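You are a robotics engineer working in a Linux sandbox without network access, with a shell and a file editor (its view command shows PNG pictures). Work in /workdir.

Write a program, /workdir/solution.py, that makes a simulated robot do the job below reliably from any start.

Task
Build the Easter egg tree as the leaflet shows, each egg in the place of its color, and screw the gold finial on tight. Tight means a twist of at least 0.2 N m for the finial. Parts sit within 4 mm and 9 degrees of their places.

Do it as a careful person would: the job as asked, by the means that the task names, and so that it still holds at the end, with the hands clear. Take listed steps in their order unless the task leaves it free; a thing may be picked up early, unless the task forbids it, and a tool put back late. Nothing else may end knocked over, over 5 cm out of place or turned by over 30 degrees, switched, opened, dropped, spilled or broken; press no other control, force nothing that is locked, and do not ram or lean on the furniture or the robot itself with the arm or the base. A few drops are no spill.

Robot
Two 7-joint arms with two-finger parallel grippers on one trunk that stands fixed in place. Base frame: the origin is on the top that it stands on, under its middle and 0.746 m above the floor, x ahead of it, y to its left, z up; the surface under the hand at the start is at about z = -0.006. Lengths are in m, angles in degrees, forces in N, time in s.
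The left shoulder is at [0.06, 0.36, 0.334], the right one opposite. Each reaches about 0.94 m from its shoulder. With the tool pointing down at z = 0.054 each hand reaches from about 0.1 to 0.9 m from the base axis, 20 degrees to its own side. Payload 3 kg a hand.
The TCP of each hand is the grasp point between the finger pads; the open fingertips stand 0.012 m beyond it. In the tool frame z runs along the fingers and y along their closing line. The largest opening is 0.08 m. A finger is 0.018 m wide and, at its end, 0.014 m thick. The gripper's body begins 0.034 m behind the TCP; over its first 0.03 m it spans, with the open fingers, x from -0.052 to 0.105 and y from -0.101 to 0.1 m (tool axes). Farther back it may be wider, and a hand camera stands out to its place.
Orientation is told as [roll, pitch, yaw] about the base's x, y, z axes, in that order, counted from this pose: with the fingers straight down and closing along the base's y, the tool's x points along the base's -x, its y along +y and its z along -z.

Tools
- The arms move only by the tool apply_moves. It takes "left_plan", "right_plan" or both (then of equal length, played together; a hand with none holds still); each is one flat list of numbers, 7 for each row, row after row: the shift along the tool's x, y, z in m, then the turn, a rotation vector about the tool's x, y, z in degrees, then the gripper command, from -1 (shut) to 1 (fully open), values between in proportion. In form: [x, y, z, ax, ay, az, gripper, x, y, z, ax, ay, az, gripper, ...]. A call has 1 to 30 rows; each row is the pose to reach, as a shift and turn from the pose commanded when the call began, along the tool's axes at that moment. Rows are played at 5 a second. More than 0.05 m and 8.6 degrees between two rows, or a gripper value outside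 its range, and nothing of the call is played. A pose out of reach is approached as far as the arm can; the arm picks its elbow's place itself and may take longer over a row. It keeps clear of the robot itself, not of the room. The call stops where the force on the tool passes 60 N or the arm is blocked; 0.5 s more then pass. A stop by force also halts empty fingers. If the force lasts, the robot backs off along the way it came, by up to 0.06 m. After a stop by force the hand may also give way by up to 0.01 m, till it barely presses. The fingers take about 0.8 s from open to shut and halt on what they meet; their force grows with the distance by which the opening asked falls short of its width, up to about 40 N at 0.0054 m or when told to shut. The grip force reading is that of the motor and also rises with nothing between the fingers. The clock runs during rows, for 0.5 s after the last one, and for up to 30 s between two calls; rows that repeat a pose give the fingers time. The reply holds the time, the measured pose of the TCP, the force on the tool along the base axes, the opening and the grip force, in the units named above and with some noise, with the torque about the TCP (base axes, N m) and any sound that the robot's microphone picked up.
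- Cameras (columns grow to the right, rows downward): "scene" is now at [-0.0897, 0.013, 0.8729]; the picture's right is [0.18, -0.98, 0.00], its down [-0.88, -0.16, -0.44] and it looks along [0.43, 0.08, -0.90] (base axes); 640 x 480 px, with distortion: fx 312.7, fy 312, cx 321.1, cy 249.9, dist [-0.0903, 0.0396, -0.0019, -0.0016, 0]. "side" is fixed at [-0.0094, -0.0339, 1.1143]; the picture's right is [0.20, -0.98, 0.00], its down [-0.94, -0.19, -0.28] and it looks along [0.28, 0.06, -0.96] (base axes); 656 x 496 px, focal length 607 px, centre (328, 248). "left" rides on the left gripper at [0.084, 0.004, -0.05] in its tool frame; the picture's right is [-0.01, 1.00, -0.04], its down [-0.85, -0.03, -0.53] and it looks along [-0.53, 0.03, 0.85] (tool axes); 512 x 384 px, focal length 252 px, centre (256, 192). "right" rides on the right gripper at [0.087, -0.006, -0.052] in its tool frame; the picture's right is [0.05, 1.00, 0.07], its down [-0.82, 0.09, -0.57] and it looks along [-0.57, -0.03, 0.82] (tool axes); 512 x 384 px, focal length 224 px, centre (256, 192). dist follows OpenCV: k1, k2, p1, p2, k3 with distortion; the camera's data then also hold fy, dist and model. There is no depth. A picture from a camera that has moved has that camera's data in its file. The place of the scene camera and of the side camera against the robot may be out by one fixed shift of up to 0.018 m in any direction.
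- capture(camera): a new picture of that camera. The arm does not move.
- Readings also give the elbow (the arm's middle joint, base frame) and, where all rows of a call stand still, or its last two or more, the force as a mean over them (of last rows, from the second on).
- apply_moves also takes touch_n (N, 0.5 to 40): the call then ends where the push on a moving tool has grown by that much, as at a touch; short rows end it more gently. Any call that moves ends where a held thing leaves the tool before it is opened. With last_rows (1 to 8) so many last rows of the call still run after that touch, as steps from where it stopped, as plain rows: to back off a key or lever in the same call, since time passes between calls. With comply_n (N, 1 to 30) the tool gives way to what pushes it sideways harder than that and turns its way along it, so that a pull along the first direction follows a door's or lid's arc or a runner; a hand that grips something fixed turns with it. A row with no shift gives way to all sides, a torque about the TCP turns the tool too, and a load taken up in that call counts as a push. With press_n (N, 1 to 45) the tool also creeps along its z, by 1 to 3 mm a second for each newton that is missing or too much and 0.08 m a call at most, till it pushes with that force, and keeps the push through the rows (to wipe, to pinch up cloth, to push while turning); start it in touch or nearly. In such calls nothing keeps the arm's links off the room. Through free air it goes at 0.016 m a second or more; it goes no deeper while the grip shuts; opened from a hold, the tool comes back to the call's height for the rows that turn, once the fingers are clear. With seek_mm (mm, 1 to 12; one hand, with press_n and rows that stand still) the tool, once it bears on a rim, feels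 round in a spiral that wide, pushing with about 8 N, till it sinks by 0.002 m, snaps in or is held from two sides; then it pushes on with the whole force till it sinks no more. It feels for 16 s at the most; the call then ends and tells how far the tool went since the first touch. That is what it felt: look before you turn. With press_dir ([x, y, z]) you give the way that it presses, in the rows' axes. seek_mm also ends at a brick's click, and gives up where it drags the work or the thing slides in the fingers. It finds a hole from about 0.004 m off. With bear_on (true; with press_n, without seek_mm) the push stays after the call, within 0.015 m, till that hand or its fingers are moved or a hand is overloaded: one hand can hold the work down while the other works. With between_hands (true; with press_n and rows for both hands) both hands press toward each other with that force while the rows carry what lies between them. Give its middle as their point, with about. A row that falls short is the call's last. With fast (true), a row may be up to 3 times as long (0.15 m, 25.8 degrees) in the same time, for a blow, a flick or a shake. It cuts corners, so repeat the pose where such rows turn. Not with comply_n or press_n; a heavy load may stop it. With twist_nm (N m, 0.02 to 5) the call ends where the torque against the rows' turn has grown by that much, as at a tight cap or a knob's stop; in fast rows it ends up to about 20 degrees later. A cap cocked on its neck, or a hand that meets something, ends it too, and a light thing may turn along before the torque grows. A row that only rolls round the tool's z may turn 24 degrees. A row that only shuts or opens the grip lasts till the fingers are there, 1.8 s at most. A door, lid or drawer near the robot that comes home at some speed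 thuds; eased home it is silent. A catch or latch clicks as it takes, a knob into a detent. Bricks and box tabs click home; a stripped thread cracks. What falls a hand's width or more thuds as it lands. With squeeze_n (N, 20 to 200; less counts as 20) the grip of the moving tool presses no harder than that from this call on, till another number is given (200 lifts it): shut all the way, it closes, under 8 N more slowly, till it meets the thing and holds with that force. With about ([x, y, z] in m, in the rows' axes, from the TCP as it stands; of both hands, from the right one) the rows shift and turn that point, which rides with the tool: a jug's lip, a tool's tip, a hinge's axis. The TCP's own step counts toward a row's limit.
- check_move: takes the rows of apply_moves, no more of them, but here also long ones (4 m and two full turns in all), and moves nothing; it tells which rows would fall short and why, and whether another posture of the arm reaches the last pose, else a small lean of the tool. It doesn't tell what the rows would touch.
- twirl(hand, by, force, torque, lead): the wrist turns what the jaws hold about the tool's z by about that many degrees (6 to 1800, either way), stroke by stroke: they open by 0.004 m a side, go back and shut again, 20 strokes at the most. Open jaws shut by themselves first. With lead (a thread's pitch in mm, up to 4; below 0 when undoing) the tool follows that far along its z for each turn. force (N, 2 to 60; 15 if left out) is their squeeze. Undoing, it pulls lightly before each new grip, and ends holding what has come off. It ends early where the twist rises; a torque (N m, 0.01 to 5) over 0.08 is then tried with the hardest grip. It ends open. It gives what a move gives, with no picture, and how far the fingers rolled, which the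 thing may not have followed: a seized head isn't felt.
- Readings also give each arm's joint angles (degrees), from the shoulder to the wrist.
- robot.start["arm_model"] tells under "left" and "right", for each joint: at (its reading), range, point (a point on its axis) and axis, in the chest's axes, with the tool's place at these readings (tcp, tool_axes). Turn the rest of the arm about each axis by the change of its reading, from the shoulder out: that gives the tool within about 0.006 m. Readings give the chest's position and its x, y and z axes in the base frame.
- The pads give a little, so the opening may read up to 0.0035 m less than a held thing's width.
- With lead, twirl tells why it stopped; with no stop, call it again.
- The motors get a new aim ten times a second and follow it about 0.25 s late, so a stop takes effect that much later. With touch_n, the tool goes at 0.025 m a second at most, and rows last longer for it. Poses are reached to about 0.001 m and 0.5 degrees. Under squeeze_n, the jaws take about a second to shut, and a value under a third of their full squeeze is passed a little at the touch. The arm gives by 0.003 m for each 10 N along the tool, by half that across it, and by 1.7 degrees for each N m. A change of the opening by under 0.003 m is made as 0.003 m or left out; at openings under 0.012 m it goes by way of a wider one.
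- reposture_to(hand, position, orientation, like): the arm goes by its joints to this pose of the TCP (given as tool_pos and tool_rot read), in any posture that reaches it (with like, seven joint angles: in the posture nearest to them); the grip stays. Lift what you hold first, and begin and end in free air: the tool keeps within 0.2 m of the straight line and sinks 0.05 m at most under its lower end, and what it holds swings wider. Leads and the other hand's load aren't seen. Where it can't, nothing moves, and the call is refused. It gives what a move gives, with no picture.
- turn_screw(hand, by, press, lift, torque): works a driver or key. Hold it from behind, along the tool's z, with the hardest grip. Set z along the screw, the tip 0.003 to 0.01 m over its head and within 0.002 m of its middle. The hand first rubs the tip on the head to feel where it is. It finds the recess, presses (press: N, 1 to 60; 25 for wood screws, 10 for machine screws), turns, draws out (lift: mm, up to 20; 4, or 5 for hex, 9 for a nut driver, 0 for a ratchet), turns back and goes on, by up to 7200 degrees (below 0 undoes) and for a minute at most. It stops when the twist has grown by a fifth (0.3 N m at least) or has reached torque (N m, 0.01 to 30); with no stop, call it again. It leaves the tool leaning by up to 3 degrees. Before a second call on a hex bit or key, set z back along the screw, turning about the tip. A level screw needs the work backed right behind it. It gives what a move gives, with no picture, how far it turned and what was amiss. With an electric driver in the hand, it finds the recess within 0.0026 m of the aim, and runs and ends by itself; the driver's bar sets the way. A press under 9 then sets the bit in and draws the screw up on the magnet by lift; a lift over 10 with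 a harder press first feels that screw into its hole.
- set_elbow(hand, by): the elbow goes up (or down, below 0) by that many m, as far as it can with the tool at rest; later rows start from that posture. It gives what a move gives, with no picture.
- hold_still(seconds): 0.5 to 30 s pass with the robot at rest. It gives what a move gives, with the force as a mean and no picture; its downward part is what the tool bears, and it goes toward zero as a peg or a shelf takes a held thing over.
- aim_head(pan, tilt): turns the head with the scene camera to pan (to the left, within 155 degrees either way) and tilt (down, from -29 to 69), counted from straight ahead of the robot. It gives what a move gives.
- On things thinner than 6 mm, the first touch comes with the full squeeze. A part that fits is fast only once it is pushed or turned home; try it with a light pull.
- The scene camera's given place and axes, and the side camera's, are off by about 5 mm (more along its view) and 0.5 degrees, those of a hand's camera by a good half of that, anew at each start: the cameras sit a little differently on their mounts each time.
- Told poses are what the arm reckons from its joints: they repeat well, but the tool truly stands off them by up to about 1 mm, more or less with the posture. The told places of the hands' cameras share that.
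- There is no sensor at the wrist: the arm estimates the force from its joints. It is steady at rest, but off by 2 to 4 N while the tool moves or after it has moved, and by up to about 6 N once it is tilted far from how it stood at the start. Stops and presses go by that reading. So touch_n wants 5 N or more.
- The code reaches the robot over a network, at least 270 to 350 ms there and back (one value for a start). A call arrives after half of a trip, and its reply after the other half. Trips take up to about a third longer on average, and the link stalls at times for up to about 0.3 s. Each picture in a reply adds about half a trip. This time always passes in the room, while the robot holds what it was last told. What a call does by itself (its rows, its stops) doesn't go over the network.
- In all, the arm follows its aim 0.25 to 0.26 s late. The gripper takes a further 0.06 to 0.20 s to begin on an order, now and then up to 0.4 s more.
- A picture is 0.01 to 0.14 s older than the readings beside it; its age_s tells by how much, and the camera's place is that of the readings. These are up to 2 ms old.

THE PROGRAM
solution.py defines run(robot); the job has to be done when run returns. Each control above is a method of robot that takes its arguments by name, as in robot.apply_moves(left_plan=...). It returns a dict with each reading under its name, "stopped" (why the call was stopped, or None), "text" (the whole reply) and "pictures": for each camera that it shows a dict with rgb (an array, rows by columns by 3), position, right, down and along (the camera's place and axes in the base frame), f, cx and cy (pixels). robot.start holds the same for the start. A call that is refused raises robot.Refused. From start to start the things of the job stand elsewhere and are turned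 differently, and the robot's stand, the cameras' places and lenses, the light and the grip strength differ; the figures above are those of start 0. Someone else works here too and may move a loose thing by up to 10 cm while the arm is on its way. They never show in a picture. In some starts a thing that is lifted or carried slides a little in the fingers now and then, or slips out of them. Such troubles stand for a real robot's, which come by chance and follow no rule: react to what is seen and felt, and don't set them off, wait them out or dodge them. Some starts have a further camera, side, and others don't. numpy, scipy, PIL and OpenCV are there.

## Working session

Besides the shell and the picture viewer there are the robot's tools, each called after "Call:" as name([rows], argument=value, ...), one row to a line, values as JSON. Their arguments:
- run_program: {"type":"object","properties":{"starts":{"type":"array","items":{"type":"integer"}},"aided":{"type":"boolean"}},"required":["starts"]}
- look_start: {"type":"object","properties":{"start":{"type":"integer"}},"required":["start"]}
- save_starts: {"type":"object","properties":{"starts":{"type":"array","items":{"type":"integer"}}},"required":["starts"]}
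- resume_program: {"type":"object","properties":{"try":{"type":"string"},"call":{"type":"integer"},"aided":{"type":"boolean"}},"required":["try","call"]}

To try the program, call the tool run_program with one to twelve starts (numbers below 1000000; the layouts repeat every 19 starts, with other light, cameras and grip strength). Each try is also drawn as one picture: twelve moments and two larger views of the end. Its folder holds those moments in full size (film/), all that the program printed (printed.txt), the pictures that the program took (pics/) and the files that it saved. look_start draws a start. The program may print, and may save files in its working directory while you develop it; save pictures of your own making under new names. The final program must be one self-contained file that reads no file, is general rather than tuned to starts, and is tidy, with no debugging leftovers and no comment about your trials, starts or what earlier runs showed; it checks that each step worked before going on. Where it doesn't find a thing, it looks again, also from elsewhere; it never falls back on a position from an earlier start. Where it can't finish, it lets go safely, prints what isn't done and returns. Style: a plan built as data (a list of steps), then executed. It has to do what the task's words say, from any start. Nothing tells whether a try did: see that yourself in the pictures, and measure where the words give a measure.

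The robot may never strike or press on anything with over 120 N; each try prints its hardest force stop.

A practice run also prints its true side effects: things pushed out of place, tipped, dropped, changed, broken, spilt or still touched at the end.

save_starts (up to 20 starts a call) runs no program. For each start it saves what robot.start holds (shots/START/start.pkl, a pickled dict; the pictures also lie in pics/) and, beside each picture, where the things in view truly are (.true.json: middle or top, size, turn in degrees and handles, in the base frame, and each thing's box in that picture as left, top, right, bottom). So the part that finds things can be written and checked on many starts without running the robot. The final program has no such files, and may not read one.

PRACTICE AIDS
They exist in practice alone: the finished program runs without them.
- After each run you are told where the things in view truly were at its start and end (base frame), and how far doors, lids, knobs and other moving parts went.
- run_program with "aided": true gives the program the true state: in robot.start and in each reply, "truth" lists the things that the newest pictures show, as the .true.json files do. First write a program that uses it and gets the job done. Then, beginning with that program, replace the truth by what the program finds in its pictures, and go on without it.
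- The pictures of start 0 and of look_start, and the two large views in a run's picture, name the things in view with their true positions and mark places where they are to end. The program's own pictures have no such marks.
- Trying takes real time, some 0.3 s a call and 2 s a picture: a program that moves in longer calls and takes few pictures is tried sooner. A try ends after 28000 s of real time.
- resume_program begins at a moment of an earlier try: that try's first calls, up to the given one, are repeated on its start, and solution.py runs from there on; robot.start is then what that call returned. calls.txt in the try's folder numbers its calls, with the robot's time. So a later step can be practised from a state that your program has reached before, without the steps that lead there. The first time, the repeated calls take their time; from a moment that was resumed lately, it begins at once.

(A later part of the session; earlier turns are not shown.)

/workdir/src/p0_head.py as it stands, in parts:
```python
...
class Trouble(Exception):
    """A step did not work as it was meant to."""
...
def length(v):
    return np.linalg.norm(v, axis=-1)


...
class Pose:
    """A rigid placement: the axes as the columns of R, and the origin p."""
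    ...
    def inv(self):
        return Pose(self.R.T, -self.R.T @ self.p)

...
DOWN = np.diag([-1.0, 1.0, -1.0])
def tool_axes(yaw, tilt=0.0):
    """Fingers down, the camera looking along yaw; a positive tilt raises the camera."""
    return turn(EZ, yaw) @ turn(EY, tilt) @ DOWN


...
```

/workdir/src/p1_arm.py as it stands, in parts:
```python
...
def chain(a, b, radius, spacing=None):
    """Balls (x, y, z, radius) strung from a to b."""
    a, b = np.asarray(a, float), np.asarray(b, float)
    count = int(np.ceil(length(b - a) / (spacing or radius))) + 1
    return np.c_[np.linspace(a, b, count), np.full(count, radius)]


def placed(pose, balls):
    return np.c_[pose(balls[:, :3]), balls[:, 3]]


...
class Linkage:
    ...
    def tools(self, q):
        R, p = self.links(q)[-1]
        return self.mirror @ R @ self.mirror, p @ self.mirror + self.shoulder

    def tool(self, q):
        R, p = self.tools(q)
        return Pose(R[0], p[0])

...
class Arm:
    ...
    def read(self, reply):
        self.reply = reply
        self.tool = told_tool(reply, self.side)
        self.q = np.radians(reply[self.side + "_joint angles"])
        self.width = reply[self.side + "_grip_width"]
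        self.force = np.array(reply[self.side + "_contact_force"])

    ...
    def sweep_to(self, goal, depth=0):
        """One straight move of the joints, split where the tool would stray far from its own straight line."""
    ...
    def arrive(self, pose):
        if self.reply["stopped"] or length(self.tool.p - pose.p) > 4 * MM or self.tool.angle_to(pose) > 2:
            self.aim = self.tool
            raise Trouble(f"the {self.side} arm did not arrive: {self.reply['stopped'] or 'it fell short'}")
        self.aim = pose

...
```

```bash
cd /workdir && cat src/p1_arm.py
```

```text
# ---------------------------------------------------------------- obstacles

def chain(a, b, radius, spacing=None):
    """Balls (x, y, z, radius) strung from a to b."""
    a, b = np.asarray(a, float), np.asarray(b, float)
    count = int(np.ceil(length(b - a) / (spacing or radius))) + 1
    return np.c_[np.linspace(a, b, count), np.full(count, radius)]


def placed(pose, balls):
    return np.c_[pose(balls[:, :3]), balls[:, 3]]


class Box:
    def __init__(self, low, high, pose=None):
        low, high = np.minimum(low, high), np.maximum(low, high)
        self.pose = (pose or Pose()) @ Pose(p=(low + high) / 2)
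        self.half = (high - low) / 2

    def distance(self, points):
        over = np.abs(self.pose.local(points)) - self.half
        return length(np.maximum(over, 0)) + np.minimum(over.max(-1), 0)

    def corners(self):
        return self.pose(np.array(list(itertools.product((-1, 1), repeat=3))) * self.half)


NO_BALLS = np.zeros((0, 4))


class Obstacles:
    def __init__(self, boxes=(), balls=()):
        self.boxes = list(boxes)
        self.balls = np.vstack([NO_BALLS, *balls])

    def __add__(self, other):
        return Obstacles(self.boxes + other.boxes, [self.balls, other.balls])

    def near(self, points, reach):
        flat = points.reshape(-1, 3)
        span = reach + self.balls[:, 3:]
        return self.balls[((self.balls[:, :3] > flat.min(0) - span) & (self.balls[:, :3] < flat.max(0) + span)).all(1)]

    def box_gap(self, points):
        return np.min([box.distance(points) for box in self.boxes] + [np.ones(points.shape[:-1])], axis=0)

    def gap(self, points, reach=0.15):
        """Distance of each point from the nearest obstacle."""
        gap, balls = self.box_gap(points), self.near(points, reach)
        if len(balls):
            flat, centres = points.reshape(-1, 3), balls[:, :3]
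            square = (flat ** 2).sum(1)[:, None] + (centres ** 2).sum(1) - 2 * flat @ centres.T
            gap = np.minimum(gap, (np.sqrt(np.maximum(square, 0)) - balls[:, 3]).min(1).reshape(gap.shape))
        return gap


# ---------------------------------------------------------------- the robot's shape

def about(axis, angles):
    """Rotations about the y (1) or z (2) axis, one for each angle."""
    i, j = (2, 0) if axis == 1 else (0, 1)
    R = np.zeros((len(angles), 3, 3))
    R[:, axis, axis] = 1
    R[:, i, i] = R[:, j, j] = np.cos(angles)
    R[:, j, i] = np.sin(angles)
    R[:, i, j] = -R[:, j, i]
    return R


class Linkage:
    """One arm's kinematics and bulk. The left arm is the right one's mirror image."""

    CAPSULES = (  # link, one end, other end, radius; in the axes of the link
        (0, (0, -0.075, 0), (0, 0.075, 0), 0.058),
        (1, (0, 0, 0.05), (0, 0, 0.27), 0.062),
        (2, (0, -0.056, 0), (0, 0.056, 0), 0.058),
        (2, (-0.05, -0.03, 0.04), (-0.0825, 0, 0.17), 0.06),
        (3, (0, 0.04, -0.2), (0, 0.085, -0.12), 0.042),
        (3, (0, 0.088, -0.09), (0, 0.085, -0.04), 0.046),
        (3, (0, 0, 0), (0, 0.08, 0), 0.053),
        (4, (-0.088, 0, -0.038), (-0.088, 0, 0.07), 0.048),
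    )
    WRIST_BALLS = 7

    def __init__(self, start, side):
        model = start["arm_model"][side]
        points = np.array(model["point"])
        self.mirror = np.diag([1.0, 1.0 if side == "right" else -1.0, 1.0])
        self.low, self.high = np.radians(model["range"]).T
        self.shoulder = points[0] + start["chest position"]
        self.upper = length(points[2] - points[1])
        self.crank = length(points[3] - points[2])
        self.fore = np.sqrt(length(points[4] - points[3]) ** 2 - self.crank ** 2)
        reach = np.array(model["tcp"]) - points[4]
        along = abs(reach @ unit(model["axis"][6]))
        self.wrist_to_tool = np.array([-np.sqrt(reach @ reach - along ** 2), 0, along])
        self.bulk = [(link, chain(a, b, radius, 0.045)) for link, a, b, radius in self.CAPSULES]
        self.radii = np.concatenate([balls[:, 3] for _, balls in self.bulk])
        foot = self.shoulder * [1, 1, 0]
        self.column = np.vstack([chain(foot, self.shoulder, 0.062, 0.03), chain(foot, foot + 0.06 * EZ, 0.076, 0.03),
                                 chain(foot + [-0.04, 0, 0.03], foot + [-0.08, 0, 0.03], 0.095)])

    def links(self, q):
        """Axes and origins of the links and the tool, for the right arm and from its shoulder."""
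        q = np.atleast_2d(q)
        zero = np.zeros((len(q), 3))
        first = about(2, q[:, 0])
        upper = first @ about(1, q[:, 1]) @ about(2, q[:, 2])
        elbow = upper @ [self.crank, 0, self.upper]
        lower = upper @ about(1, q[:, 3])
        wrist = elbow + lower @ [-self.crank, 0, self.fore]
        fore = lower @ about(2, q[:, 4])
        last = fore @ about(1, q[:, 5])
        return [(first, zero), (upper, zero), (lower, elbow), (fore, wrist), (last, wrist),
                (last @ about(2, q[:, 6]), wrist + last @ self.wrist_to_tool)]

    def tools(self, q):
        R, p = self.links(q)[-1]
        return self.mirror @ R @ self.mirror, p @ self.mirror + self.shoulder

    def tool(self, q):
        R, p = self.tools(q)
        return Pose(R[0], p[0])

    def centres(self, q):
        links = self.links(q)
        found = [links[k][1][:, None] + balls[:, :3] @ links[k][0].transpose(0, 2, 1) for k, balls in self.bulk]
        return np.concatenate(found, 1) @ self.mirror + self.shoulder

    def slack(self, q):
        """Degrees left to the nearest joint limit."""
        return np.degrees(np.minimum(q - self.low, self.high - q).min(-1))

    def solutions(self, pose):
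        """All postures that reach a pose, sampled along the last joint."""
        q7 = np.tile(np.arange(self.low[6], self.high[6], np.radians(0.75)), 2)
        last = self.mirror @ pose.R @ self.mirror @ about(2, -q7)
        wrist = (pose.p - self.shoulder) @ self.mirror - last @ self.wrist_to_tool
        a, b = np.hypot(self.upper, self.crank), np.hypot(self.fore, self.crank)
        with np.errstate(invalid="ignore", divide="ignore"):
            q4 = np.arccos(((wrist ** 2).sum(1) - a * a - b * b) / (2 * a * b))
            q4 += np.arctan2(self.crank, self.upper) + np.arctan2(self.crank, self.fore)
            u = -(about(1, -q4) @ [self.crank, 0, self.upper] + [-self.crank, 0, self.fore])
            v = -np.einsum("nji,nj->ni", last, wrist)
            spread = np.arccos(u[:, 2] / np.hypot(v[:, 0], v[:, 2])) * np.repeat([1, -1], len(q7) // 2)
        q6 = wrap(np.arctan2(-v[:, 0], v[:, 2]) + spread, 2 * np.pi)
        q5 = np.arctan2(0, u[:, 0]) - np.arctan2(v[:, 1], v[:, 0] * np.cos(q6) + v[:, 2] * np.sin(q6))
        upper = last @ about(1, -q6) @ about(2, -q5) @ about(1, -q4)
        found = []
        for sign in (1, -1):
            q1 = np.arctan2(sign * upper[:, 1, 2], sign * upper[:, 0, 2])
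            q2 = sign * np.arccos(np.clip(upper[:, 2, 2], -1, 1))
            q3 = np.arctan2(sign * upper[:, 2, 1], -sign * upper[:, 2, 0])
            found.append(np.stack([q1, q2, q3, q4, wrap(q5, 2 * np.pi), q6, q7], 1))
        q = np.vstack(found)
        q = q[np.isfinite(q).all(1)]
        return q[self.slack(q) > 1.5]

    def follow(self, q, pose):
        """The postures that least joint motion leads to from each q, and whether they get there."""
        R, p = self.mirror @ pose.R @ self.mirror, (pose.p - self.shoulder) @ self.mirror
        for _ in range(4):
            first, upper, lower, fore, last, tool = self.links(q)
            error = np.c_[p - tool[1], 0.5 * np.cross(tool[0], R[None], axis=1).sum(2)]
            axes = np.stack([first[0][..., 2], first[0][..., 1], upper[0][..., 2], lower[0][..., 1],
                             fore[0][..., 2], fore[0][..., 1], last[0][..., 2]], 1)
            pivots = np.stack([first[1]] * 3 + [lower[1], fore[1], fore[1], tool[1]], 1)
            JT = np.concatenate([np.cross(axes, tool[1][:, None] - pivots), axes], 2)
            q = q + (JT @ np.linalg.solve(JT.transpose(0, 2, 1) @ JT + 1e-5 * np.eye(6), error[..., None]))[..., 0]
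        return q, np.abs(error).max(1) < 1e-3


class Hand:
    """The gripper with its camera, as boxes in the tool's axes."""

    def __init__(self, camera, side):
        root, cube = np.array([0.022, 0, -0.088]), camera([0, 0, -0.014])
        grip_side = 1 if side == "right" else -1
        self.body = [
            Box((-0.022, -0.103, -0.1), (0.022, 0.103, -0.034)),
            Box((-0.053, -0.019, -0.082), (-0.02, 0.019, -0.044)),
            Box((-0.034, -0.034, -0.11), (0.034, 0.034, -0.08)),
            Box((-0.026, 0, -0.15), (0.026, 0.1 * grip_side, -0.1)),
            Box((-0.016, -0.016, -0.03), (0.016, 0.016, 0.001), camera),
            Box((-0.007, -0.007, 0), (0.007, 0.007, length(cube - root)), Pose(swing(EZ, cube - root), root)),
        ]

    @staticmethod
    def fingers(opening):
        shapes = ((0.009, 0, 0.0145, -0.007, 0.012), (0.009, 0.003, 0.02, -0.017, -0.007),
                  (0.0105, 0.009, 0.028, -0.034, -0.017))
        return [Box((-wide, sign * (opening / 2 + inner), back), (wide, sign * (opening / 2 + outer), front))
                for wide, inner, outer, back, front in shapes for sign in (-1, 1)]

    @staticmethod
    def gap(boxes, R, p, obstacles, reach):
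        """Clearance of these boxes at each of the tool's poses."""
        corners = np.vstack([box.corners() for box in boxes])
        gap = obstacles.box_gap(p[:, None] + corners @ R.transpose(0, 2, 1)).min(1)
        balls = obstacles.near(p, reach)
        offsets = balls[:, :3] - p[:, None]
        pose, ball = np.nonzero(length(offsets) - balls[:, 3] < reach)
        if len(pose):
            local = np.einsum("nj,nji->ni", offsets[pose, ball], R[pose])
            np.minimum.at(gap, pose, np.min([box.distance(local) for box in boxes], axis=0) - balls[ball, 3])
        return gap

    def body_gap(self, R, p, obstacles):
        return self.gap(self.body, R, p, obstacles, 0.21)

    def finger_gap(self, R, p, obstacles, opening):
        return self.gap(self.fingers(opening), R, p, obstacles, 0.12)

    def balls(self):
        return np.vstack([chain((0, -0.08, -0.065), (0, 0.08, -0.065), 0.045), chain((0, -0.04, -0.01), (0, 0.04, -0.01), 0.03),
                          chain((-0.035, 0, -0.062), self.body[4].pose.p, 0.028)])


def stacked(poses):
    return np.array([pose.R for pose in poses]), np.array([pose.p for pose in poses])


def densify(poses, step=0.02, degrees=8.0):
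    dense = [poses[0]]
    for a, b in zip(poses, poses[1:]):
        count = max(1, int(np.ceil(max(length(b.p - a.p) / step, a.angle_to(b) / degrees))))
        dense += [a.toward(b, k / count) for k in range(1, count + 1)]
    return dense


# ---------------------------------------------------------------- one arm in motion

FULL_OPENING = 0.08
TRUNK = np.vstack([chain((0, 0, -0.01), (0, 0, 0.03), 0.054, 0.01), chain((-0.01, 0, 0.05), (-0.01, 0, 0.3), 0.05, 0.02),
                   chain((-0.02, 0, 0.3), (-0.12, 0, 0.9), 0.06, 0.04)])


class Arm:
    """Plans one arm's ways clear of the room, and plays them."""

    def __init__(self, robot, side):
        self.robot, self.side = robot, side
        self.linkage = Linkage(robot.start, side)
        self.told_mount = told_tool(robot.start, side).inv @ told_camera(robot.start["pictures"][side])
        self.mount = self.told_mount
        self.hand = Hand(self.mount, side)
        self.other = None
        self.surroundings = Obstacles
        self.held = None
        self.load = NO_BALLS
        self.read(robot.start)
        self.aim = self.tool
        self.grip = self.width

    # -- readings

    def read(self, reply):
        self.reply = reply
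        self.tool = told_tool(reply, self.side)
        self.q = np.radians(reply[self.side + "_joint angles"])
        self.width = reply[self.side + "_grip_width"]
        self.force = np.array(reply[self.side + "_contact_force"])

    def bulk(self):
        centres = self.linkage.centres(self.q)[0]
        return np.vstack([np.c_[centres, self.linkage.radii], self.linkage.column,
                          placed(self.tool, np.vstack([self.hand.balls(), self.load]))])

    # -- planning

    def robot_obstacles(self):
        return Obstacles(balls=[TRUNK, self.other.bulk() + [0, 0, 0, 0.015]])

    def arm_gap(self, q, obstacles):
        centres, radii, last = self.linkage.centres(q), self.linkage.radii, -Linkage.WRIST_BALLS
        gap = ((obstacles + self.robot_obstacles()).gap(centres) - radii).min(1)
        own = Obstacles(balls=[self.linkage.column]).gap(centres[:, last:]) - radii[last:]
        return np.minimum(gap, own.min(1) + 0.015)

    def body_gap(self, R, p, obstacles):
        return self.hand.body_gap(R, p, obstacles + self.robot_obstacles() + Obstacles(balls=[self.linkage.column]))

    def awkwardness(self, q):
        degrees = np.degrees(q)
        cramped = np.maximum(0, 1 - self.linkage.slack(q) / 12) + np.maximum(0, degrees[:, 5] - 125) / 8
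        twisted = (degrees[:, 2] / 90) ** 2 + (degrees[:, 4] / 140) ** 2 + ((degrees[:, 0] - 25) / 150) ** 2
        return 2 * cramped + twisted + 0.1 * np.abs(q - self.q).max(1)

    def postures(self, pose, count=8):
        """A varied handful of the least awkward postures for a pose."""
        q = self.linkage.solutions(pose)
        q = q[np.argsort(self.awkwardness(q))]
        chosen = []
        while len(q) and len(chosen) < count:
            chosen.append(q[0])
            q = q[np.abs(q - q[0]).max(1) > np.radians(20)]
        return np.array(chosen).reshape(-1, 7)

    def posture_for(self, poses, obstacles):
        """(cost, posture at the first pose) from which the arm can go through all poses, or None."""
        first = self.postures(poses[0])
        if not len(first):
            return None
        q, fine, trail = first, np.ones(len(first), bool), [first]
        for pose in densify(poses, 0.05, 15)[1:]:
            q, arrived = self.linkage.follow(q, pose)
            fine &= arrived & (self.linkage.slack(q) > 1.5)
            trail.append(q)
        if not fine.any():
            return None
        trail = np.array(trail)[:, fine]
        gap = self.arm_gap(trail.reshape(-1, 7), obstacles).reshape(len(trail), -1).min(0)
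        cost = self.awkwardness(trail.reshape(-1, 7)).reshape(len(trail), -1).max(0) + np.maximum(0, 0.05 - gap) * 40
        cost[gap < 0.012] = np.inf
        best = np.argmin(cost)
        return (cost[best], trail[0, best]) if np.isfinite(cost[best]) else None

    def gaps(self, q, obstacles):
        """Clearance of the arm, and of the hand with its load, in each posture."""
        R, p = self.linkage.tools(q)
        hand = np.minimum(self.body_gap(R, p, obstacles), self.hand.finger_gap(R, p, obstacles, self.width))
        if len(self.load):
            centres = p[:, None] + self.load[:, :3] @ R.transpose(0, 2, 1)
            everything = obstacles + self.robot_obstacles() + Obstacles(balls=[self.linkage.column])
            hand = np.minimum(hand, (everything.gap(centres, 0.06) - self.load[:, 3]).min(1))
        return np.c_[self.arm_gap(q, obstacles), hand]

    def stopovers(self, goal, wide):
        """Postures above and between the present one and the goal."""
        random, found = np.random.default_rng(wide), []
        for share in (0, 0.25, 0.5, 0.75, 1):
            q = self.q + share * (goal - self.q)
            pose = self.linkage.tool(q)
            shifts = [(0, 0, 0.06), (0, 0, 0.13), (0, 0, 0.22), (-0.06, 0, 0.06), (0.06, 0, 0.1), (0, 0, 0.33 - pose.p[2])]
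            shifts += list(random.uniform((-0.15, -0.25, 0), (0.15, 0.25, 0.25), (6 * wide, 3)))
            for shift in shifts:
                options = self.linkage.solutions(pose.shifted(shift))
                if len(options):
                    found.append(options[np.argmin(length(options - q))])
            for swung in (5, 25, 45)[:3 * wide]:
                found.append(np.r_[np.radians([swung, -25, 0, 143, 0, 62]), q[6]])
        return found

    def route(self, goal, obstacles):
        """Postures to pass through, by straight moves of the joints, to get to the goal."""
        wanted = np.array([0.03, 0.022])
        ends = np.array([self.q, goal])
        at_ends = np.minimum(self.gaps(ends, obstacles) - 2 * MM, wanted)

        def clear(q):
            away = np.abs(q[:, None] - ends).max(2)
            needed = np.minimum(wanted, (at_ends + 0.03 * away[..., None]).min(1))
            return (self.gaps(q, obstacles) >= needed).all(1)

        def passable(a, b):
            q = np.linspace(a, b, int(np.abs(b - a) @ [28, 28, 24, 24, 10, 12, 7]) + 3)
            return clear(q[2::5]).all() and clear(q).all()

        if passable(*ends):
            return [goal]
        for wide in range(3):
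            extra = np.array(self.stopovers(goal, wide)).reshape(-1, 7)
            nodes = np.vstack([ends, extra[clear(extra)]]) if len(extra) else ends
            places = self.linkage.tools(nodes)[1]
            cost = np.abs(nodes[:, None] - nodes).max(2) + 3 * length(places[:, None] - places) + 0.3
            proven = set()
            for _ in range(60 + 60 * wide):
                path = shortest_path(cost)
                if path is None:
                    break
                for edge in zip(path, path[1:]):
                    if edge not in proven and not passable(nodes[edge[0]], nodes[edge[1]]):
                        cost[edge] = cost[edge[::-1]] = np.inf
                        break
                    proven.add(edge)
                else:
                    return list(nodes[path[1:]])
        raise Trouble(f"no clear way for the {self.side} arm")

    # -- moving

    def travel(self, goal):
        """Goes to a posture through free air."""
        obstacles = self.surroundings()
        for q in self.route(goal, obstacles):
            self.sweep_to(q)

    def sweep_to(self, goal, depth=0):
        """One straight move of the joints, split where the tool would stray far from its own straight line."""
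        places = self.linkage.tools(np.linspace(self.q, goal, 15))[1]
        strays = length(places - np.linspace(places[0], places[-1], 15)).max() > 0.13
        if (strays or places[:, 2].min() < places[[0, -1], 2].min() - 0.03) and depth < 3:
            for part in ((self.q + goal) / 2, goal):
                self.sweep_to(part, depth + 1)
            return
        pose = self.linkage.tool(goal)
        angles = Rotation.from_matrix(pose.R @ DOWN).as_euler("xyz", degrees=True)
        try:
            self.read(self.robot.reposture_to(hand=self.side, position=pose.p.tolist(), orientation=angles.tolist(),
                                              like=np.degrees(goal).tolist()))
        except self.robot.Refused as refusal:
            raise Trouble(f"the {self.side} arm would not go: {refusal}") from None
        self.arrive(pose)

    def arrive(self, pose):
        if self.reply["stopped"] or length(self.tool.p - pose.p) > 4 * MM or self.tool.angle_to(pose) > 2:
            self.aim = self.tool
            raise Trouble(f"the {self.side} arm did not arrive: {self.reply['stopped'] or 'it fell short'}")
        self.aim = pose

    def play(self, poses, **options):
        """Plays one row for each pose; tells whether the call was stopped."""
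        command = float(np.clip(2 * self.grip / FULL_OPENING - 1, -1, 1))
        for k in range(0, len(poses), 30):
            steps = [self.aim.inv @ pose for pose in poses[k:k + 30]]
            rows = np.concatenate([[*step.p, *np.degrees(rotvec(step.R)), command] for step in steps])
            try:
                self.read(self.robot.apply_moves(**{self.side + "_plan": rows.tolist()}, **options))
            except self.robot.Refused as refusal:
                raise Trouble(f"the {self.side} arm would not move: {refusal}") from None
            if self.reply["stopped"]:
                self.aim = self.tool
                return True
            self.aim = poses[k:k + 30][-1]
        return False

    def move(self, *poses, step=0.03):
        """Straight moves of the tool through free air."""
        self.play(densify([self.aim, *poses], step)[1:])
        self.arrive(poses[-1])

    def feel(self, *poses, touch=6.0, step=0.004):
        """A slow move that ends at a touch; tells whether it did."""
        return self.play(densify([self.aim, *poses], step, 3)[1:], touch_n=touch)

    def open_to(self, width):
        self.grip = width
        self.play([self.aim])

    def shut(self, squeeze):
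        self.grip = 0.0
        self.play([self.aim], squeeze_n=squeeze)

    def can_follow(self, poses):
        """Asks the robot whether the tool can go through these poses from where it is."""
        steps = [self.aim.inv @ pose for pose in poses]
        rows = np.concatenate([[*step.p, *np.degrees(rotvec(step.R)), 2 * self.width / FULL_OPENING - 1] for step in steps])
        rows[6::7] = np.clip(rows[6::7], -1, 1)
        return "fall short" not in self.robot.check_move(**{self.side + "_plan": rows.tolist()})["text"]


def shortest_path(cost):
    """The cheapest way from node 0 to node 1, or None."""
    _, before = dijkstra(np.where(np.isfinite(cost), cost, 0), indices=0, return_predecessors=True)
    if before[1] < 0:
        return None
    path = [1]
    while path[0] != 0:
        path.insert(0, int(before[path[0]]))
    return path
```

```bash
cd /workdir && cat dev/explib.py dev/exp1.py dev/exp2.py dev/exp3.py dev/util.py dev/mont.py
```

```text
import pickle,time
S=1.04
F=Pose(turn(EZ,2.2),[0.3998,0.0806,0.002])
def room(truth,skip=None):
    leaf=F@Pose(turn(EY,30),[0.151,-0.005,-0.004])
    boxes=[Box((-1,-1,-1),(1,1.5,-0.008),F),Box((-0.203,-0.408,-1),(0.128,0.408,0),F),Box((0.37,-1,0),(1,2,1),F),Box((-1,-1,0),(1,-0.62,1),F),Box((0.14,-1,0.65),(1,2,0.72),F),Box((0.27,-1,0.55),(1,2,0.72),F),Box((0,-0.21,0),(0.01,0.21,0.302),leaf)]
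    balls=[placed(F,chain((0,0,0),(0,0,0.2),0.008)),placed(leaf,chain((0,-.21,0),(0,-.21,.3),0.004,0.015)),placed(leaf,chain((0,.21,0),(0,.21,.3),0.004,0.015)),placed(leaf,chain((0,-.21,.3),(0,.21,.3),0.004,0.015))]
    for t in truth:
        c=np.array(t['centre'])
        if skip is not None and length(c-skip)<0.02: continue
        if 'branch' in t['name']:
            d=level(t['yaw'])*(t['size'][0]/2-0.015); balls.append(chain(c-d,c+d,0.015))
        else: balls.append(chain(c-0.006*EZ,c+0.006*EZ,0.016))
    return Obstacles(boxes,balls)
class Spy:
    def __init__(s,r): s.r=r; s.start=r.start; s.Refused=r.Refused; s.truth=r.start.get('truth'); s.n=0
    def __getattr__(s,name):
        def f(**k):
            s.n+=1
            try: r=getattr(s.r,name)(**k)
            except s.Refused: print('REFUSED',{a:(np.round(b,3).tolist() if not isinstance(b,str) else b) for a,b in k.items()}); raise
            if r.get('truth'): s.truth=r['truth']
            side=k.get('hand') or ('left' if 'left_plan' in k else 'right')
            if 't' in r: print(s.n,r['t'],name[:7],side[0],r[side+'_tool_pos'],r[side+'_tool_rot'],'F',r[side+'_contact_force'],'T',r[side+'_wrist_torque'],'w',r[side+'_grip_width'],np.round(r[side+'_joint angles']).astype(int) if name[0]=='r' else '',[l for l in r['text'].split('\n') if not l.startswith(('left_','right_','chest','head','t:','left joints','right joints','stops so'))] or '')
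            return r
        return f
def goto(A,*poses):
    r=A.posture_for(list(poses),A.surroundings())
    if r is None: raise Trouble('no posture')
    A.travel(r[1])
def setup(robot):
    robot=Spy(robot)
    for c in SIDES:
        if c not in robot.start['pictures']: robot.start['pictures'].update(robot.capture(camera=c)['pictures'])
    L,R=Arm(robot,'left'),Arm(robot,'right'); L.other,R.other=R,L
    for A in (L,R): A.surroundings=lambda A=A: room(robot.truth,A.held and A.tool(A.held[0]))
    return robot,L,R
def near(robot,p): 
    t=min(robot.truth,key=lambda t:length(np.array(t['centre'])-p)); print('  TRUTH',t['name'],t['centre'],t['yaw'],t['tilt']); return t
def park(A): A.travel(np.radians([0 if A.side=='left' else 8,-30,0,150,0,60,0]))
import pickle,time
S=1.04
F=Pose(turn(EZ,2.2),[0.3998,0.0806,0.002])
def room(truth,skip=None):
    leaf=F@Pose(turn(EY,30),[0.151,-0.005,-0.004])
    boxes=[Box((-1,-1,-1),(1,1.5,-0.008),F),Box((-0.203,-0.408,-1),(0.128,0.408,0),F),Box((0.37,-1,0),(1,2,1),F),Box((-1,-1,0),(1,-0.62,1),F),Box((0.14,-1,0.65),(1,2,0.72),F),Box((0.27,-1,0.55),(1,2,0.72),F),Box((0,-0.21,0),(0.01,0.21,0.302),leaf)]
    balls=[placed(F,chain((0,0,0),(0,0,0.2),0.008)),placed(leaf,chain((0,-.21,0),(0,-.21,.3),0.004,0.015)),placed(leaf,chain((0,.21,0),(0,.21,.3),0.004,0.015)),placed(leaf,chain((0,-.21,.3),(0,.21,.3),0.004,0.015))]
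    for t in truth:
        c=np.array(t['centre'])
        if skip is not None and length(c-skip)<0.02: continue
        if 'branch' in t['name']:
            d=level(t['yaw'])*(t['size'][0]/2-0.015); balls.append(chain(c-d,c+d,0.015))
        else: balls.append(chain(c-0.006*EZ,c+0.006*EZ,0.016))
    return Obstacles(boxes,balls)
class Spy:
    def __init__(s,r): s.r=r; s.start=r.start; s.Refused=r.Refused; s.truth=r.start.get('truth'); s.n=0
    def __getattr__(s,name):
        def f(**k):
            r=getattr(s.r,name)(**k); s.n+=1
            if r.get('truth'): s.truth=r['truth']
            side=k.get('hand') or ('left' if 'left_plan' in k else 'right')
            if 't' in r: print(s.n,r['t'],name[:7],side[0],r[side+'_tool_pos'],r[side+'_tool_rot'],'F',r[side+'_contact_force'],'T',r[side+'_wrist_torque'],'w',r[side+'_grip_width'],[l for l in r['text'].split('\n') if not l.startswith(('left_','right_','chest','head','t:','left joints','right joints','stops so'))] or '')
            return r
        return f
def goto(A,*poses):
    r=A.posture_for(list(poses),A.surroundings())
    if r is None: raise Trouble('no posture')
    A.travel(r[1])
def setup(robot):
    robot=Spy(robot); L,R=Arm(robot,'left'),Arm(robot,'right'); L.other,R.other=R,L
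    for A in (L,R): A.surroundings=lambda A=A: room(robot.truth,A.held and A.tool(A.held[0]))
    return robot,L,R
def near(robot,p): 
    t=min(robot.truth,key=lambda t:length(np.array(t['centre'])-p)); print('  TRUTH',t['name'],t['centre'],t['yaw'],t['tilt']); return t
def park(A): A.travel(np.radians([0 if A.side=='left' else 8,-30,0,150,0,60,0]))
def run(robot):
    robot,L,R=setup(robot)
    park(R)
    top=F([0,0,0.2065])
    for name,k in (('longest branch',0),('long branch',1),('short branch',2),('shortest branch',3)):
        t=[t for t in robot.truth if t['name']==name][0]; r=[0.075,0.07,0.05,0.036][k]; tilt=[-10,-10,-20,-20][k]
        for rep in range(2):
            t=[t for t in robot.truth if t['name']==name][0]
            B=Pose(turn(EZ,t['yaw']),np.array(t['centre'])-0.005*EZ)
            G=Pose(tool_axes(180,tilt),[r,0,0.002])
            g=B@G; goto(L,g.shifted(0.06*EZ),g); L.open_to(0.034); robot.capture(camera='side')
        L.move(g.shifted(0.02*EZ)); L.feel(g); L.shut(40); robot.capture(camera='left'); L.move(g.shifted(0.06*EZ)); L.held=(G.inv.p,)
        L.load=placed(G.inv,chain((-t['size'][0]/2,0,0),(t['size'][0]/2,0,0),0.012))
        g=Pose(turn(EZ,2.2+(90,180)[k%2]),top+0.0052*EZ)@G; depth=0.2065-0.046-k*0.0385
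        goto(L,g.shifted(0.03*EZ),g); L.move(g.shifted(0.003*EZ),step=0.01); robot.capture(camera='left'); near(robot,top)
        L.feel(g.shifted(-(depth+0.006)*EZ),touch=8); robot.capture(camera='left'); near(robot,L.tool(G.inv.p))
        L.open_to(0.04); L.held=None; L.load=NO_BALLS; near(robot,L.tool(G.inv.p)); L.move(L.aim.shifted(0.04*EZ-0.01*L.aim.z),g.shifted(0.06*EZ))
        park(L)
        p=[[0.472,-0.049,0.016],[0.144,-0.044,0.008],[0.17,0.17,0.008],[0.218,0.259,0.016]][k]
        for rep in range(2):
            p=np.array(near(robot,p)['centre']); g=Pose(tool_axes([0,150,100,120][k]),p+0.002*EZ)
            goto(R,g.shifted(0.06*EZ),g); R.open_to(0.05); robot.capture(camera='right')
        R.move(g.shifted(0.02*EZ)); R.feel(g); R.shut(30); robot.capture(camera='right'); R.move(g.shifted(0.06*EZ)); R.held=([0,0,0],)
        g=Pose(tool_axes(70),top+0.016*EZ); goto(R,g.shifted(0.03*EZ),g); R.move(g.shifted(0.003*EZ),step=0.01); robot.capture(camera='right')
        R.feel(g.shifted(-0.044*EZ)); R.open_to(0.05); R.held=None; robot.capture(camera='right'); R.move(g.shifted(0.04*EZ)); near(robot,F([0,0,0.07+k*0.0385]))
        park(R)
    print(robot.truth)
def run(robot):
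    robot,L,R=setup(robot); L.grip=0; robot.capture(camera='side')
    top=F([0,0,0.2065]); k=2
    print(np.degrees(L.q))
    G=Pose(tool_axes(180,-20),[0.05,0,0.008]); L.held=(G.inv.p,)
    g=Pose(turn(EZ,92.2),top+0.0052*EZ)@G; depth=0.2065-0.048-k*0.0385
    try: goto(L,g.shifted(0.03*EZ),g)
    except Trouble as e:
        print(e); L.move(L.aim.shifted([0.1,0,0.05]),L.aim.shifted([0.12,0,0.2])); goto(L,g.shifted(0.03*EZ),g)
    L.move(g.shifted(0.003*EZ),step=0.01); L.feel(g.shifted(-(depth+0.003)*EZ),touch=8); L.open_to(0.04); L.held=None; L.move(L.aim.shifted(-0.06*L.aim.z)); park(L)
    for k in (2,3):
        p=[[0.472,-0.049,0.016],[0.144,-0.044,0.008],[0.17,0.17,0.008],[0.218,0.259,0.016]][k]
        for rep in range(2):
            p=np.array(near(robot,p)['centre']); g=Pose(tool_axes([0,150,100,120][k]),p+0.002*EZ)
            goto(R,g.shifted(0.06*EZ),g); R.open_to(0.05); robot.capture(camera='right')
        R.move(g.shifted(0.02*EZ)); R.feel(g); R.shut(30); robot.capture(camera='right'); R.move(g.shifted(0.06*EZ)); R.held=([0,0,0],)
        g=Pose(tool_axes(70),top+0.016*EZ); goto(R,g.shifted(0.03*EZ),g); R.move(g.shifted(0.003*EZ),step=0.01); robot.capture(camera='right')
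        R.feel(g.shifted(-0.044*EZ)); R.open_to(0.05); R.held=None; robot.capture(camera='right'); R.move(g.shifted(0.04*EZ)); near(robot,F([0,0,0.07+k*0.0385]))
        if k==3: break
        for rep in range(2):
            t=[t for t in robot.truth if t['name']=='shortest branch'][0]
            B=Pose(turn(EZ,t['yaw']+180),np.array(t['centre'])-0.005*EZ); G=Pose(tool_axes(180,-20),[0.026,0,0.004])
            g=B@G; goto(R,g.shifted(0.06*EZ),g); R.open_to(0.04); robot.capture(camera='right')
        R.move(g.shifted(0.02*EZ)); R.feel(g); G=B.inv@R.tool; R.shut(40); robot.capture(camera='right'); R.move(g.shifted(0.06*EZ)); R.held=(G.inv.p,)
        R.load=placed(G.inv,chain((-0.07,0,0),(0.07,0,0),0.012))
        g=Pose(turn(EZ,182.2),top+0.0052*EZ)@G; depth=0.2065-0.048-3*0.0385
        goto(R,g.shifted(0.03*EZ),g); R.move(g.shifted(0.003*EZ),step=0.01); robot.capture(camera='right'); R.feel(g.shifted(-(depth+0.003)*EZ),touch=8); R.open_to(0.04); R.held=None; R.load=NO_BALLS; R.move(R.aim.shifted(-0.06*R.aim.z))
    park(R); robot.capture(camera='side')
    c=np.array([0.228,-0.053,0.017]); ax=level(53)
    g=Pose(tool_axes(53+180,-28),c+0.002*ax+0.0015*EZ); goto(R,g.shifted(0.06*EZ),g); R.open_to(0.045); robot.capture(camera='right'); near(robot,c)
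    R.move(g.shifted(0.02*EZ)); R.feel(g); R.shut(30); robot.capture(camera='right'); R.move(g.shifted(0.06*EZ)); R.held=([0,0,0],); robot.capture(camera='right'); near(robot,R.tool.p)
    spot=np.array([0.29,-0.16,0.002+0.026]); best=[]
    for yaw in range(0,360,15):
        g=Pose(tool_axes(yaw,60),spot); ob=R.surroundings(); Rr,pp=stacked([g]); r=R.posture_for([g.shifted(0.06*EZ),g],ob)
        if r and R.body_gap(Rr,pp,ob)[0]>0: best.append((r[0],yaw))
    print(best); g=Pose(tool_axes(min(best)[1],60),spot); goto(R,g.shifted(0.06*EZ),g); R.move(g.shifted(0.01*EZ)); robot.capture(camera='right'); R.feel(g.shifted(-0.005*EZ),step=0.002); robot.capture(camera='right'); near(robot,spot)
    R.open_to(0.05); robot.capture(camera='right'); R.held=None; R.move(R.aim.shifted(0.06*EZ)); robot.capture(camera='side'); t=near(robot,spot)
    c=np.array(t['centre']) if t['name']=='finial' else spot
    g=Pose(tool_axes(40),[c[0],c[1],0.002+0.02]); goto(R,g.shifted(0.06*EZ),g); robot.capture(camera='right'); R.move(g.shifted(0.03*EZ)); R.feel(g); robot.capture(camera='right'); R.shut(30); R.move(g.shifted(0.06*EZ)); R.held=([0,0,0],)
    g=Pose(tool_axes(90),top+0.02*EZ); goto(R,g.shifted(0.03*EZ),g); R.move(g.shifted(0.003*EZ),step=0.01); robot.capture(camera='right'); R.feel(g.shifted(-0.012*EZ),step=0.001); robot.capture(camera='right')
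    for i in range(3):
        R.read(robot.twirl(hand='right',by=720,force=20,torque=0.3,lead=1.25)); robot.capture(camera='right'); near(robot,top+0.02*EZ)
        print({k:v for k,v in R.reply.items() if not k.startswith(('left','right_','chest','head','t'))})
def run(robot):
    robot,L,R=setup(robot); L.grip=0
    a=L.q.copy(); b=np.radians([2.533,-2.375,-1.985,155.396,-60.221,4.503,-29.65])
    for s in (0.02,0.1,0.25,0.5,0.75,1):
        try: L.sweep_to(a+(b-a)*s)
        except Trouble as e: print(s,e)
    try: L.move(L.aim.shifted(0.03*EZ))
    except Trouble as e: print(e)
    a=L.q.copy()
    for s in (0.02,0.5,1):
        try: L.sweep_to(a+(b-a)*s)
        except Trouble as e: print(s,e)
import numpy as np, pickle, cv2
def ray(pic,u,v):
    if 'dist' in pic:
        K=np.array([[pic['f'],0,pic['cx']],[0,pic['fy'],pic['cy']],[0,0,1]])
        x,y=cv2.undistortPoints(np.array([[[u,v]]],float),K,np.array(pic['dist']))[0,0]
    else: x,y=(u-pic['cx'])/pic['f'],(v-pic['cy'])/pic['f']
    return np.array(pic['along'])+x*np.array(pic['right'])+y*np.array(pic['down'])
def onz(pic,u,v,z):
    d=ray(pic,u,v); p=np.array(pic['position']); return p+d*(z-p[2])/d[2]
def tri(obs):
    A=0;b=0
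    for pic,u,v in obs:
        d=ray(pic,u,v); d/=np.linalg.norm(d); M=np.eye(3)-np.outer(d,d); A=A+M; b=b+M@np.array(pic['position'])
    return np.linalg.solve(A,b)
def proj(pic,P):
    d=np.asarray(P)-np.array(pic['position']); z=d@np.array(pic['along']); x=d@np.array(pic['right'])/z; y=d@np.array(pic['down'])/z
    if 'dist' in pic:
        k1,k2,p1,p2,k3=pic['dist']; r2=x*x+y*y; k=1+k1*r2+k2*r2**2+k3*r2**3
        x,y=x*k+2*p1*x*y+p2*(r2+2*x*x),y*k+p1*(r2+2*y*y)+2*p2*x*y
    return np.stack([pic['cx']+pic['f']*x,pic['cy']+pic.get('fy',pic['f'])*y],-1)
def loadpic(path):
    import json
    d=json.load(open(path[:-4]+'.json')); d={k:(np.array(v) if isinstance(v,list) else v) for k,v in d.items()}
    d['rgb']=cv2.imread(path)[:,:,::-1].copy(); return d
def save(path,rgb,scale=1):
    if scale!=1: rgb=cv2.resize(rgb,None,fx=scale,fy=scale,interpolation=cv2.INTER_CUBIC)
    cv2.imwrite(path,np.ascontiguousarray(rgb[:,:,::-1]) if rgb.ndim==3 else rgb)
import sys
from PIL import Image, ImageDraw
def mont(files,out,cols=2,scale=1.5,rot=False):
    ims=[Image.open(f).convert('RGB') for f in files]
    w=int(max(i.width for i in ims)*scale); h=int(max(i.height for i in ims)*scale)
    W=Image.new('RGB',(w*cols,h*((len(ims)+cols-1)//cols)))
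    for k,(i,f) in enumerate(zip(ims,files)):
        if rot: i=i.rotate(180)
        i=i.resize((int(i.width*scale),int(i.height*scale)),Image.LANCZOS)
        ImageDraw.Draw(i).text((3,3),f.split('/')[-1],fill=(255,0,0))
        W.paste(i,(w*(k%cols),h*(k//cols)))
    W.save(out)
if __name__=='__main__':
    mont(sys.argv[5:],sys.argv[1],int(sys.argv[2]),float(sys.argv[3]),int(sys.argv[4]))
```

View /workdir/start0/pics/000_scene.png

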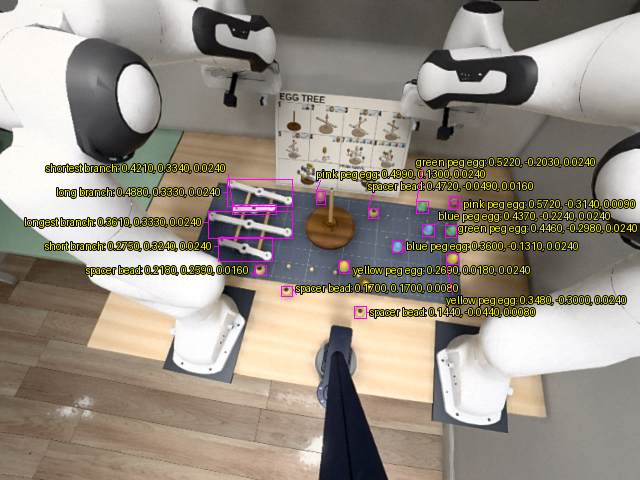

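```bash
cd /workdir && ls runs && cat runs/006_start0/calls.txt | cut -c1-150 | sed -n 60,100p; cat dev/cal0.py
```

```text
002_start1
003_start0
004_start0
005_start0
006_start0
007_start0
008_start0
009_start0
60 102.0 s capture
61 103.7 s apply_moves
62 105.9 s apply_moves
63 108.2 s reposture_to
64 109.8 s reposture_to
65 112.4 s reposture_to
66 113.5 s apply_moves
67 113.8 s capture
68 115.0 s reposture_to
69 116.1 s apply_moves
70 116.4 s capture
71 117.9 s apply_moves
72 119.7 s apply_moves
73 121.6 s apply_moves
74 121.9 s capture
75 123.3 s apply_moves
76 125.1 s reposture_to
77 128.0 s reposture_to
78 129.8 s reposture_to
79 131.3 s apply_moves
80 131.7 s capture
81 135.1 s apply_moves
82 136.6 s apply_moves
83 136.9 s capture
84 138.5 s apply_moves
85 140.8 s reposture_to
86 143.7 s reposture_to
87 146.4 s reposture_to
88 147.7 s apply_moves
89 148.0 s capture
90 149.3 s reposture_to
91 150.3 s apply_moves
92 150.7 s capture
93 152.1 s apply_moves
94 154.0 s apply_moves
95 155.5 s apply_moves
96 155.8 s capture
97 157.2 s apply_moves
import sys,pickle,time; sys.path.insert(0,'/workdir')
exec(open('/workdir/src/p0_head.py').read())
from dev.util import save
class Pic:
    def __init__(s,d,side,mount):
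        s.rgb=d['rgb']; s.f=d['f']; s.c=np.array([d['cx'],d['cy']])+OFF; s.told=told_camera(d); s.pose=s.told; s.side=side; s.tool=s.told@mount.inv
    def project(s,P):
        q=s.pose.local(P); return s.c+s.f*q[...,:2]/np.maximum(q[...,2:],1e-3)
    def dirs(s,uv): return np.c_[(np.atleast_2d(uv)-s.c)/s.f,np.ones(len(np.atleast_2d(uv)))]
OFF=-0.5
st=pickle.load(open('/workdir/shots/0/start.pkl','rb'))
mount={s:told_tool(st,s).inv@told_camera(st['pictures'][s]) for s in SIDES}
LOG=pickle.load(open('/workdir/runs/005_start0/log.pkl','rb'))
pics=[Pic(l[2],l[1],mount[l[1]]) for l in LOG]
if __name__=='__main__':
    use=[pics[i] for i in (0,1,2,3,4,5,6,7,8,9,10,14,15,19,20)]+[Pic(st['pictures']['right'],'right',mount['right'])]
    up=np.array([0.57,0,0.82]); plane=Pose(turn(EZ,2)@np.stack([-EY,unit(up),np.cross(-EY,unit(up))],1),[0.555,0.085,0])
    a,b=np.meshgrid(np.arange(-0.2,0.2,0.001),np.arange(0.3,0.0,-0.001)); G=plane(np.stack([a,b,a*0],-1))
    sift=cv2.SIFT_create(600); F=[]
    for p in use:
        uv=p.project(G).astype(np.float32); g=cv2.remap(cv2.cvtColor(p.rgb,cv2.COLOR_RGB2GRAY),uv[...,0],uv[...,1],cv2.INTER_CUBIC)
        k,d=sift.detectAndCompute(g,None); xy=np.array([x.pt for x in k]); P=plane(np.c_[-0.2+xy[:,0]*.001,0.3-xy[:,1]*.001,0*xy[:,0]])
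        F.append((xy,d,p.dirs(p.project(P))))
    M=[]
    for i,j in itertools.combinations(range(len(use)),2):
        m=[(a.queryIdx,a.trainIdx) for a,b in cv2.BFMatcher().knnMatch(F[i][1],F[j][1],k=2) if a.distance<0.75*b.distance]
        if len(m)<15: continue
        m=np.array(m); H,ok=cv2.findHomography(F[i][0][m[:,0]],F[j][0][m[:,1]],cv2.RANSAC,1.0)
        m=m[ok.ravel()>0][:60]
        if len(m)>=15: M.append((i,j,F[i][2][m[:,0]],F[j][2][m[:,1]]))
    print(len(M),sum(len(m[2]) for m in M))
    def res(x,sp,sr):
        pl=plane.nudged([0,0,x[12],x[13],x[14],0]); out=[]
        e=x[17:].reshape(-1,6)
        C=[pl.inv@p.told.nudged(x[:6] if p.side=='left' else x[6:12]).nudged(e[i]) for i,p in enumerate(use)]
        def hit(i,d):
            d=d*[1,1,1+x[15+(use[i].side=='right')]]
            d=d@C[i].R.T; return C[i].p[:2]-d[:,:2]*(C[i].p[2]/d[:,2:])
        for i,j,a,b in M: out.append(((hit(i,a)-hit(j,b))/0.0007).ravel())
        return np.concatenate(out+[(e/[sp,sp,sp,sr,sr,sr]).ravel(),x[:12]/np.tile([.005]*3+[.01]*3,2),x[15:17]/FS])
    for sp,sr,FS in ((1e-6,1e-6,1e-6),(3e-4,5e-4,1e-2),(3e-4,5e-4,1e-6)):
        r=least_squares(res,np.zeros(17+6*len(use)),args=(sp,sr),loss='soft_l1',x_scale=1e-3); x=r.x
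        sd=np.sqrt(np.diag(np.linalg.inv(r.jac.T@r.jac)))
        print('rms mm',np.sqrt(np.mean(r.fun[:-200]**2))*.7)
        for k in (0,6): print((x[k:k+3]*1000).round(2),np.degrees(x[k+3:k+6]).round(3),'sd',(sd[k:k+3]*1000).round(2),np.degrees(sd[k+3:k+6]).round(3))
        print('f',x[15:17],sd[15:17]); e=x[17:].reshape(-1,6); print('view err',(e[:,:3].std(0)*1000).round(2),np.degrees(e[:,3:].std(0)).round(3))
    pl=plane.nudged([0,0,x[12],x[13],x[14],0]); print(pl.p,pl.z,heading(-pl.z),angle_between(pl.z,EZ))
    pickle.dump(({'left':x[:6],'right':x[6:12]},pl.R,pl.p),open('/workdir/dev/cal0.pkl','wb'))
else:
    fix,*pl=pickle.load(open('/workdir/dev/cal0.pkl','rb')); leaf=Pose(*pl)
    for p in pics: p.pose=p.told.nudged(fix[p.side])
```

```bash
cd /workdir && python - <<'E'
s=open('src/p1_arm.py').read()
old=s[s.index("    def sweep_to(self, goal, depth=0):"):s.index("    def arrive(self, pose):")]
new='''    def sweep_to(self, goal, depth=0):
        """One straight move of the joints, halved where the robot would stray from it or refuse it."""
        places = self.linkage.tools(np.linspace(self.q, goal, 15))[1]
        strays = length(places - np.linspace(places[0], places[-1], 15)).max() > 0.13
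        dips = places[:, 2].min() < places[[0, -1], 2].min() - 0.03
        if depth >= 3 or not (strays or dips):
            pose = self.linkage.tool(goal)
            angles = Rotation.from_matrix(pose.R @ DOWN).as_euler("xyz", degrees=True)
            try:
                self.read(self.robot.reposture_to(hand=self.side, position=pose.p.tolist(), orientation=angles.tolist(),
                                                  like=np.degrees(goal).tolist()))
                return self.arrive(pose)
            except self.robot.Refused as refusal:
                if depth >= 3:
                    raise Trouble(f"the {self.side} arm would not go: {refusal}") from None
        for part in ((self.q + goal) / 2, goal):
            self.sweep_to(part, depth + 1)

'''
open('src/p1_arm.py','w').write(s.replace(old,new))
s=open('dev/exp2.py').read()
s=s.replace("G=Pose(tool_axes(180,-20),[0.05,0,0.008]); L.held=(G.inv.p,)","G=Pose(tool_axes(180,-20),[0.05,0,0.008]); L.held=(G.inv.p,); L.load=placed(G.inv,chain((-0.09,0,0),(0.09,0,0),0.012))")
open('dev/exp2.py','w').write(s)
E
cat src/p0_head.py src/p1_arm.py dev/explib.py dev/exp2.py > solution.py; tail -8 runs/006_start0/printed.txt | cut -c1-250
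```

```text
    self.sweep_to(q)
    ~~~~~~~~~~~~~^^^
  File "solution.py", line 525, in sweep_to
    self.sweep_to(part, depth + 1)
    ~~~~~~~~~~~~~^^^^^^^^^^^^^^^^^
  File "solution.py", line 533, in sweep_to
    raise Trouble(f"the {self.side} arm would not go: {refusal}") from None
<run_path>.Trouble: the left arm would not go: it found no way there; nothing moved
```

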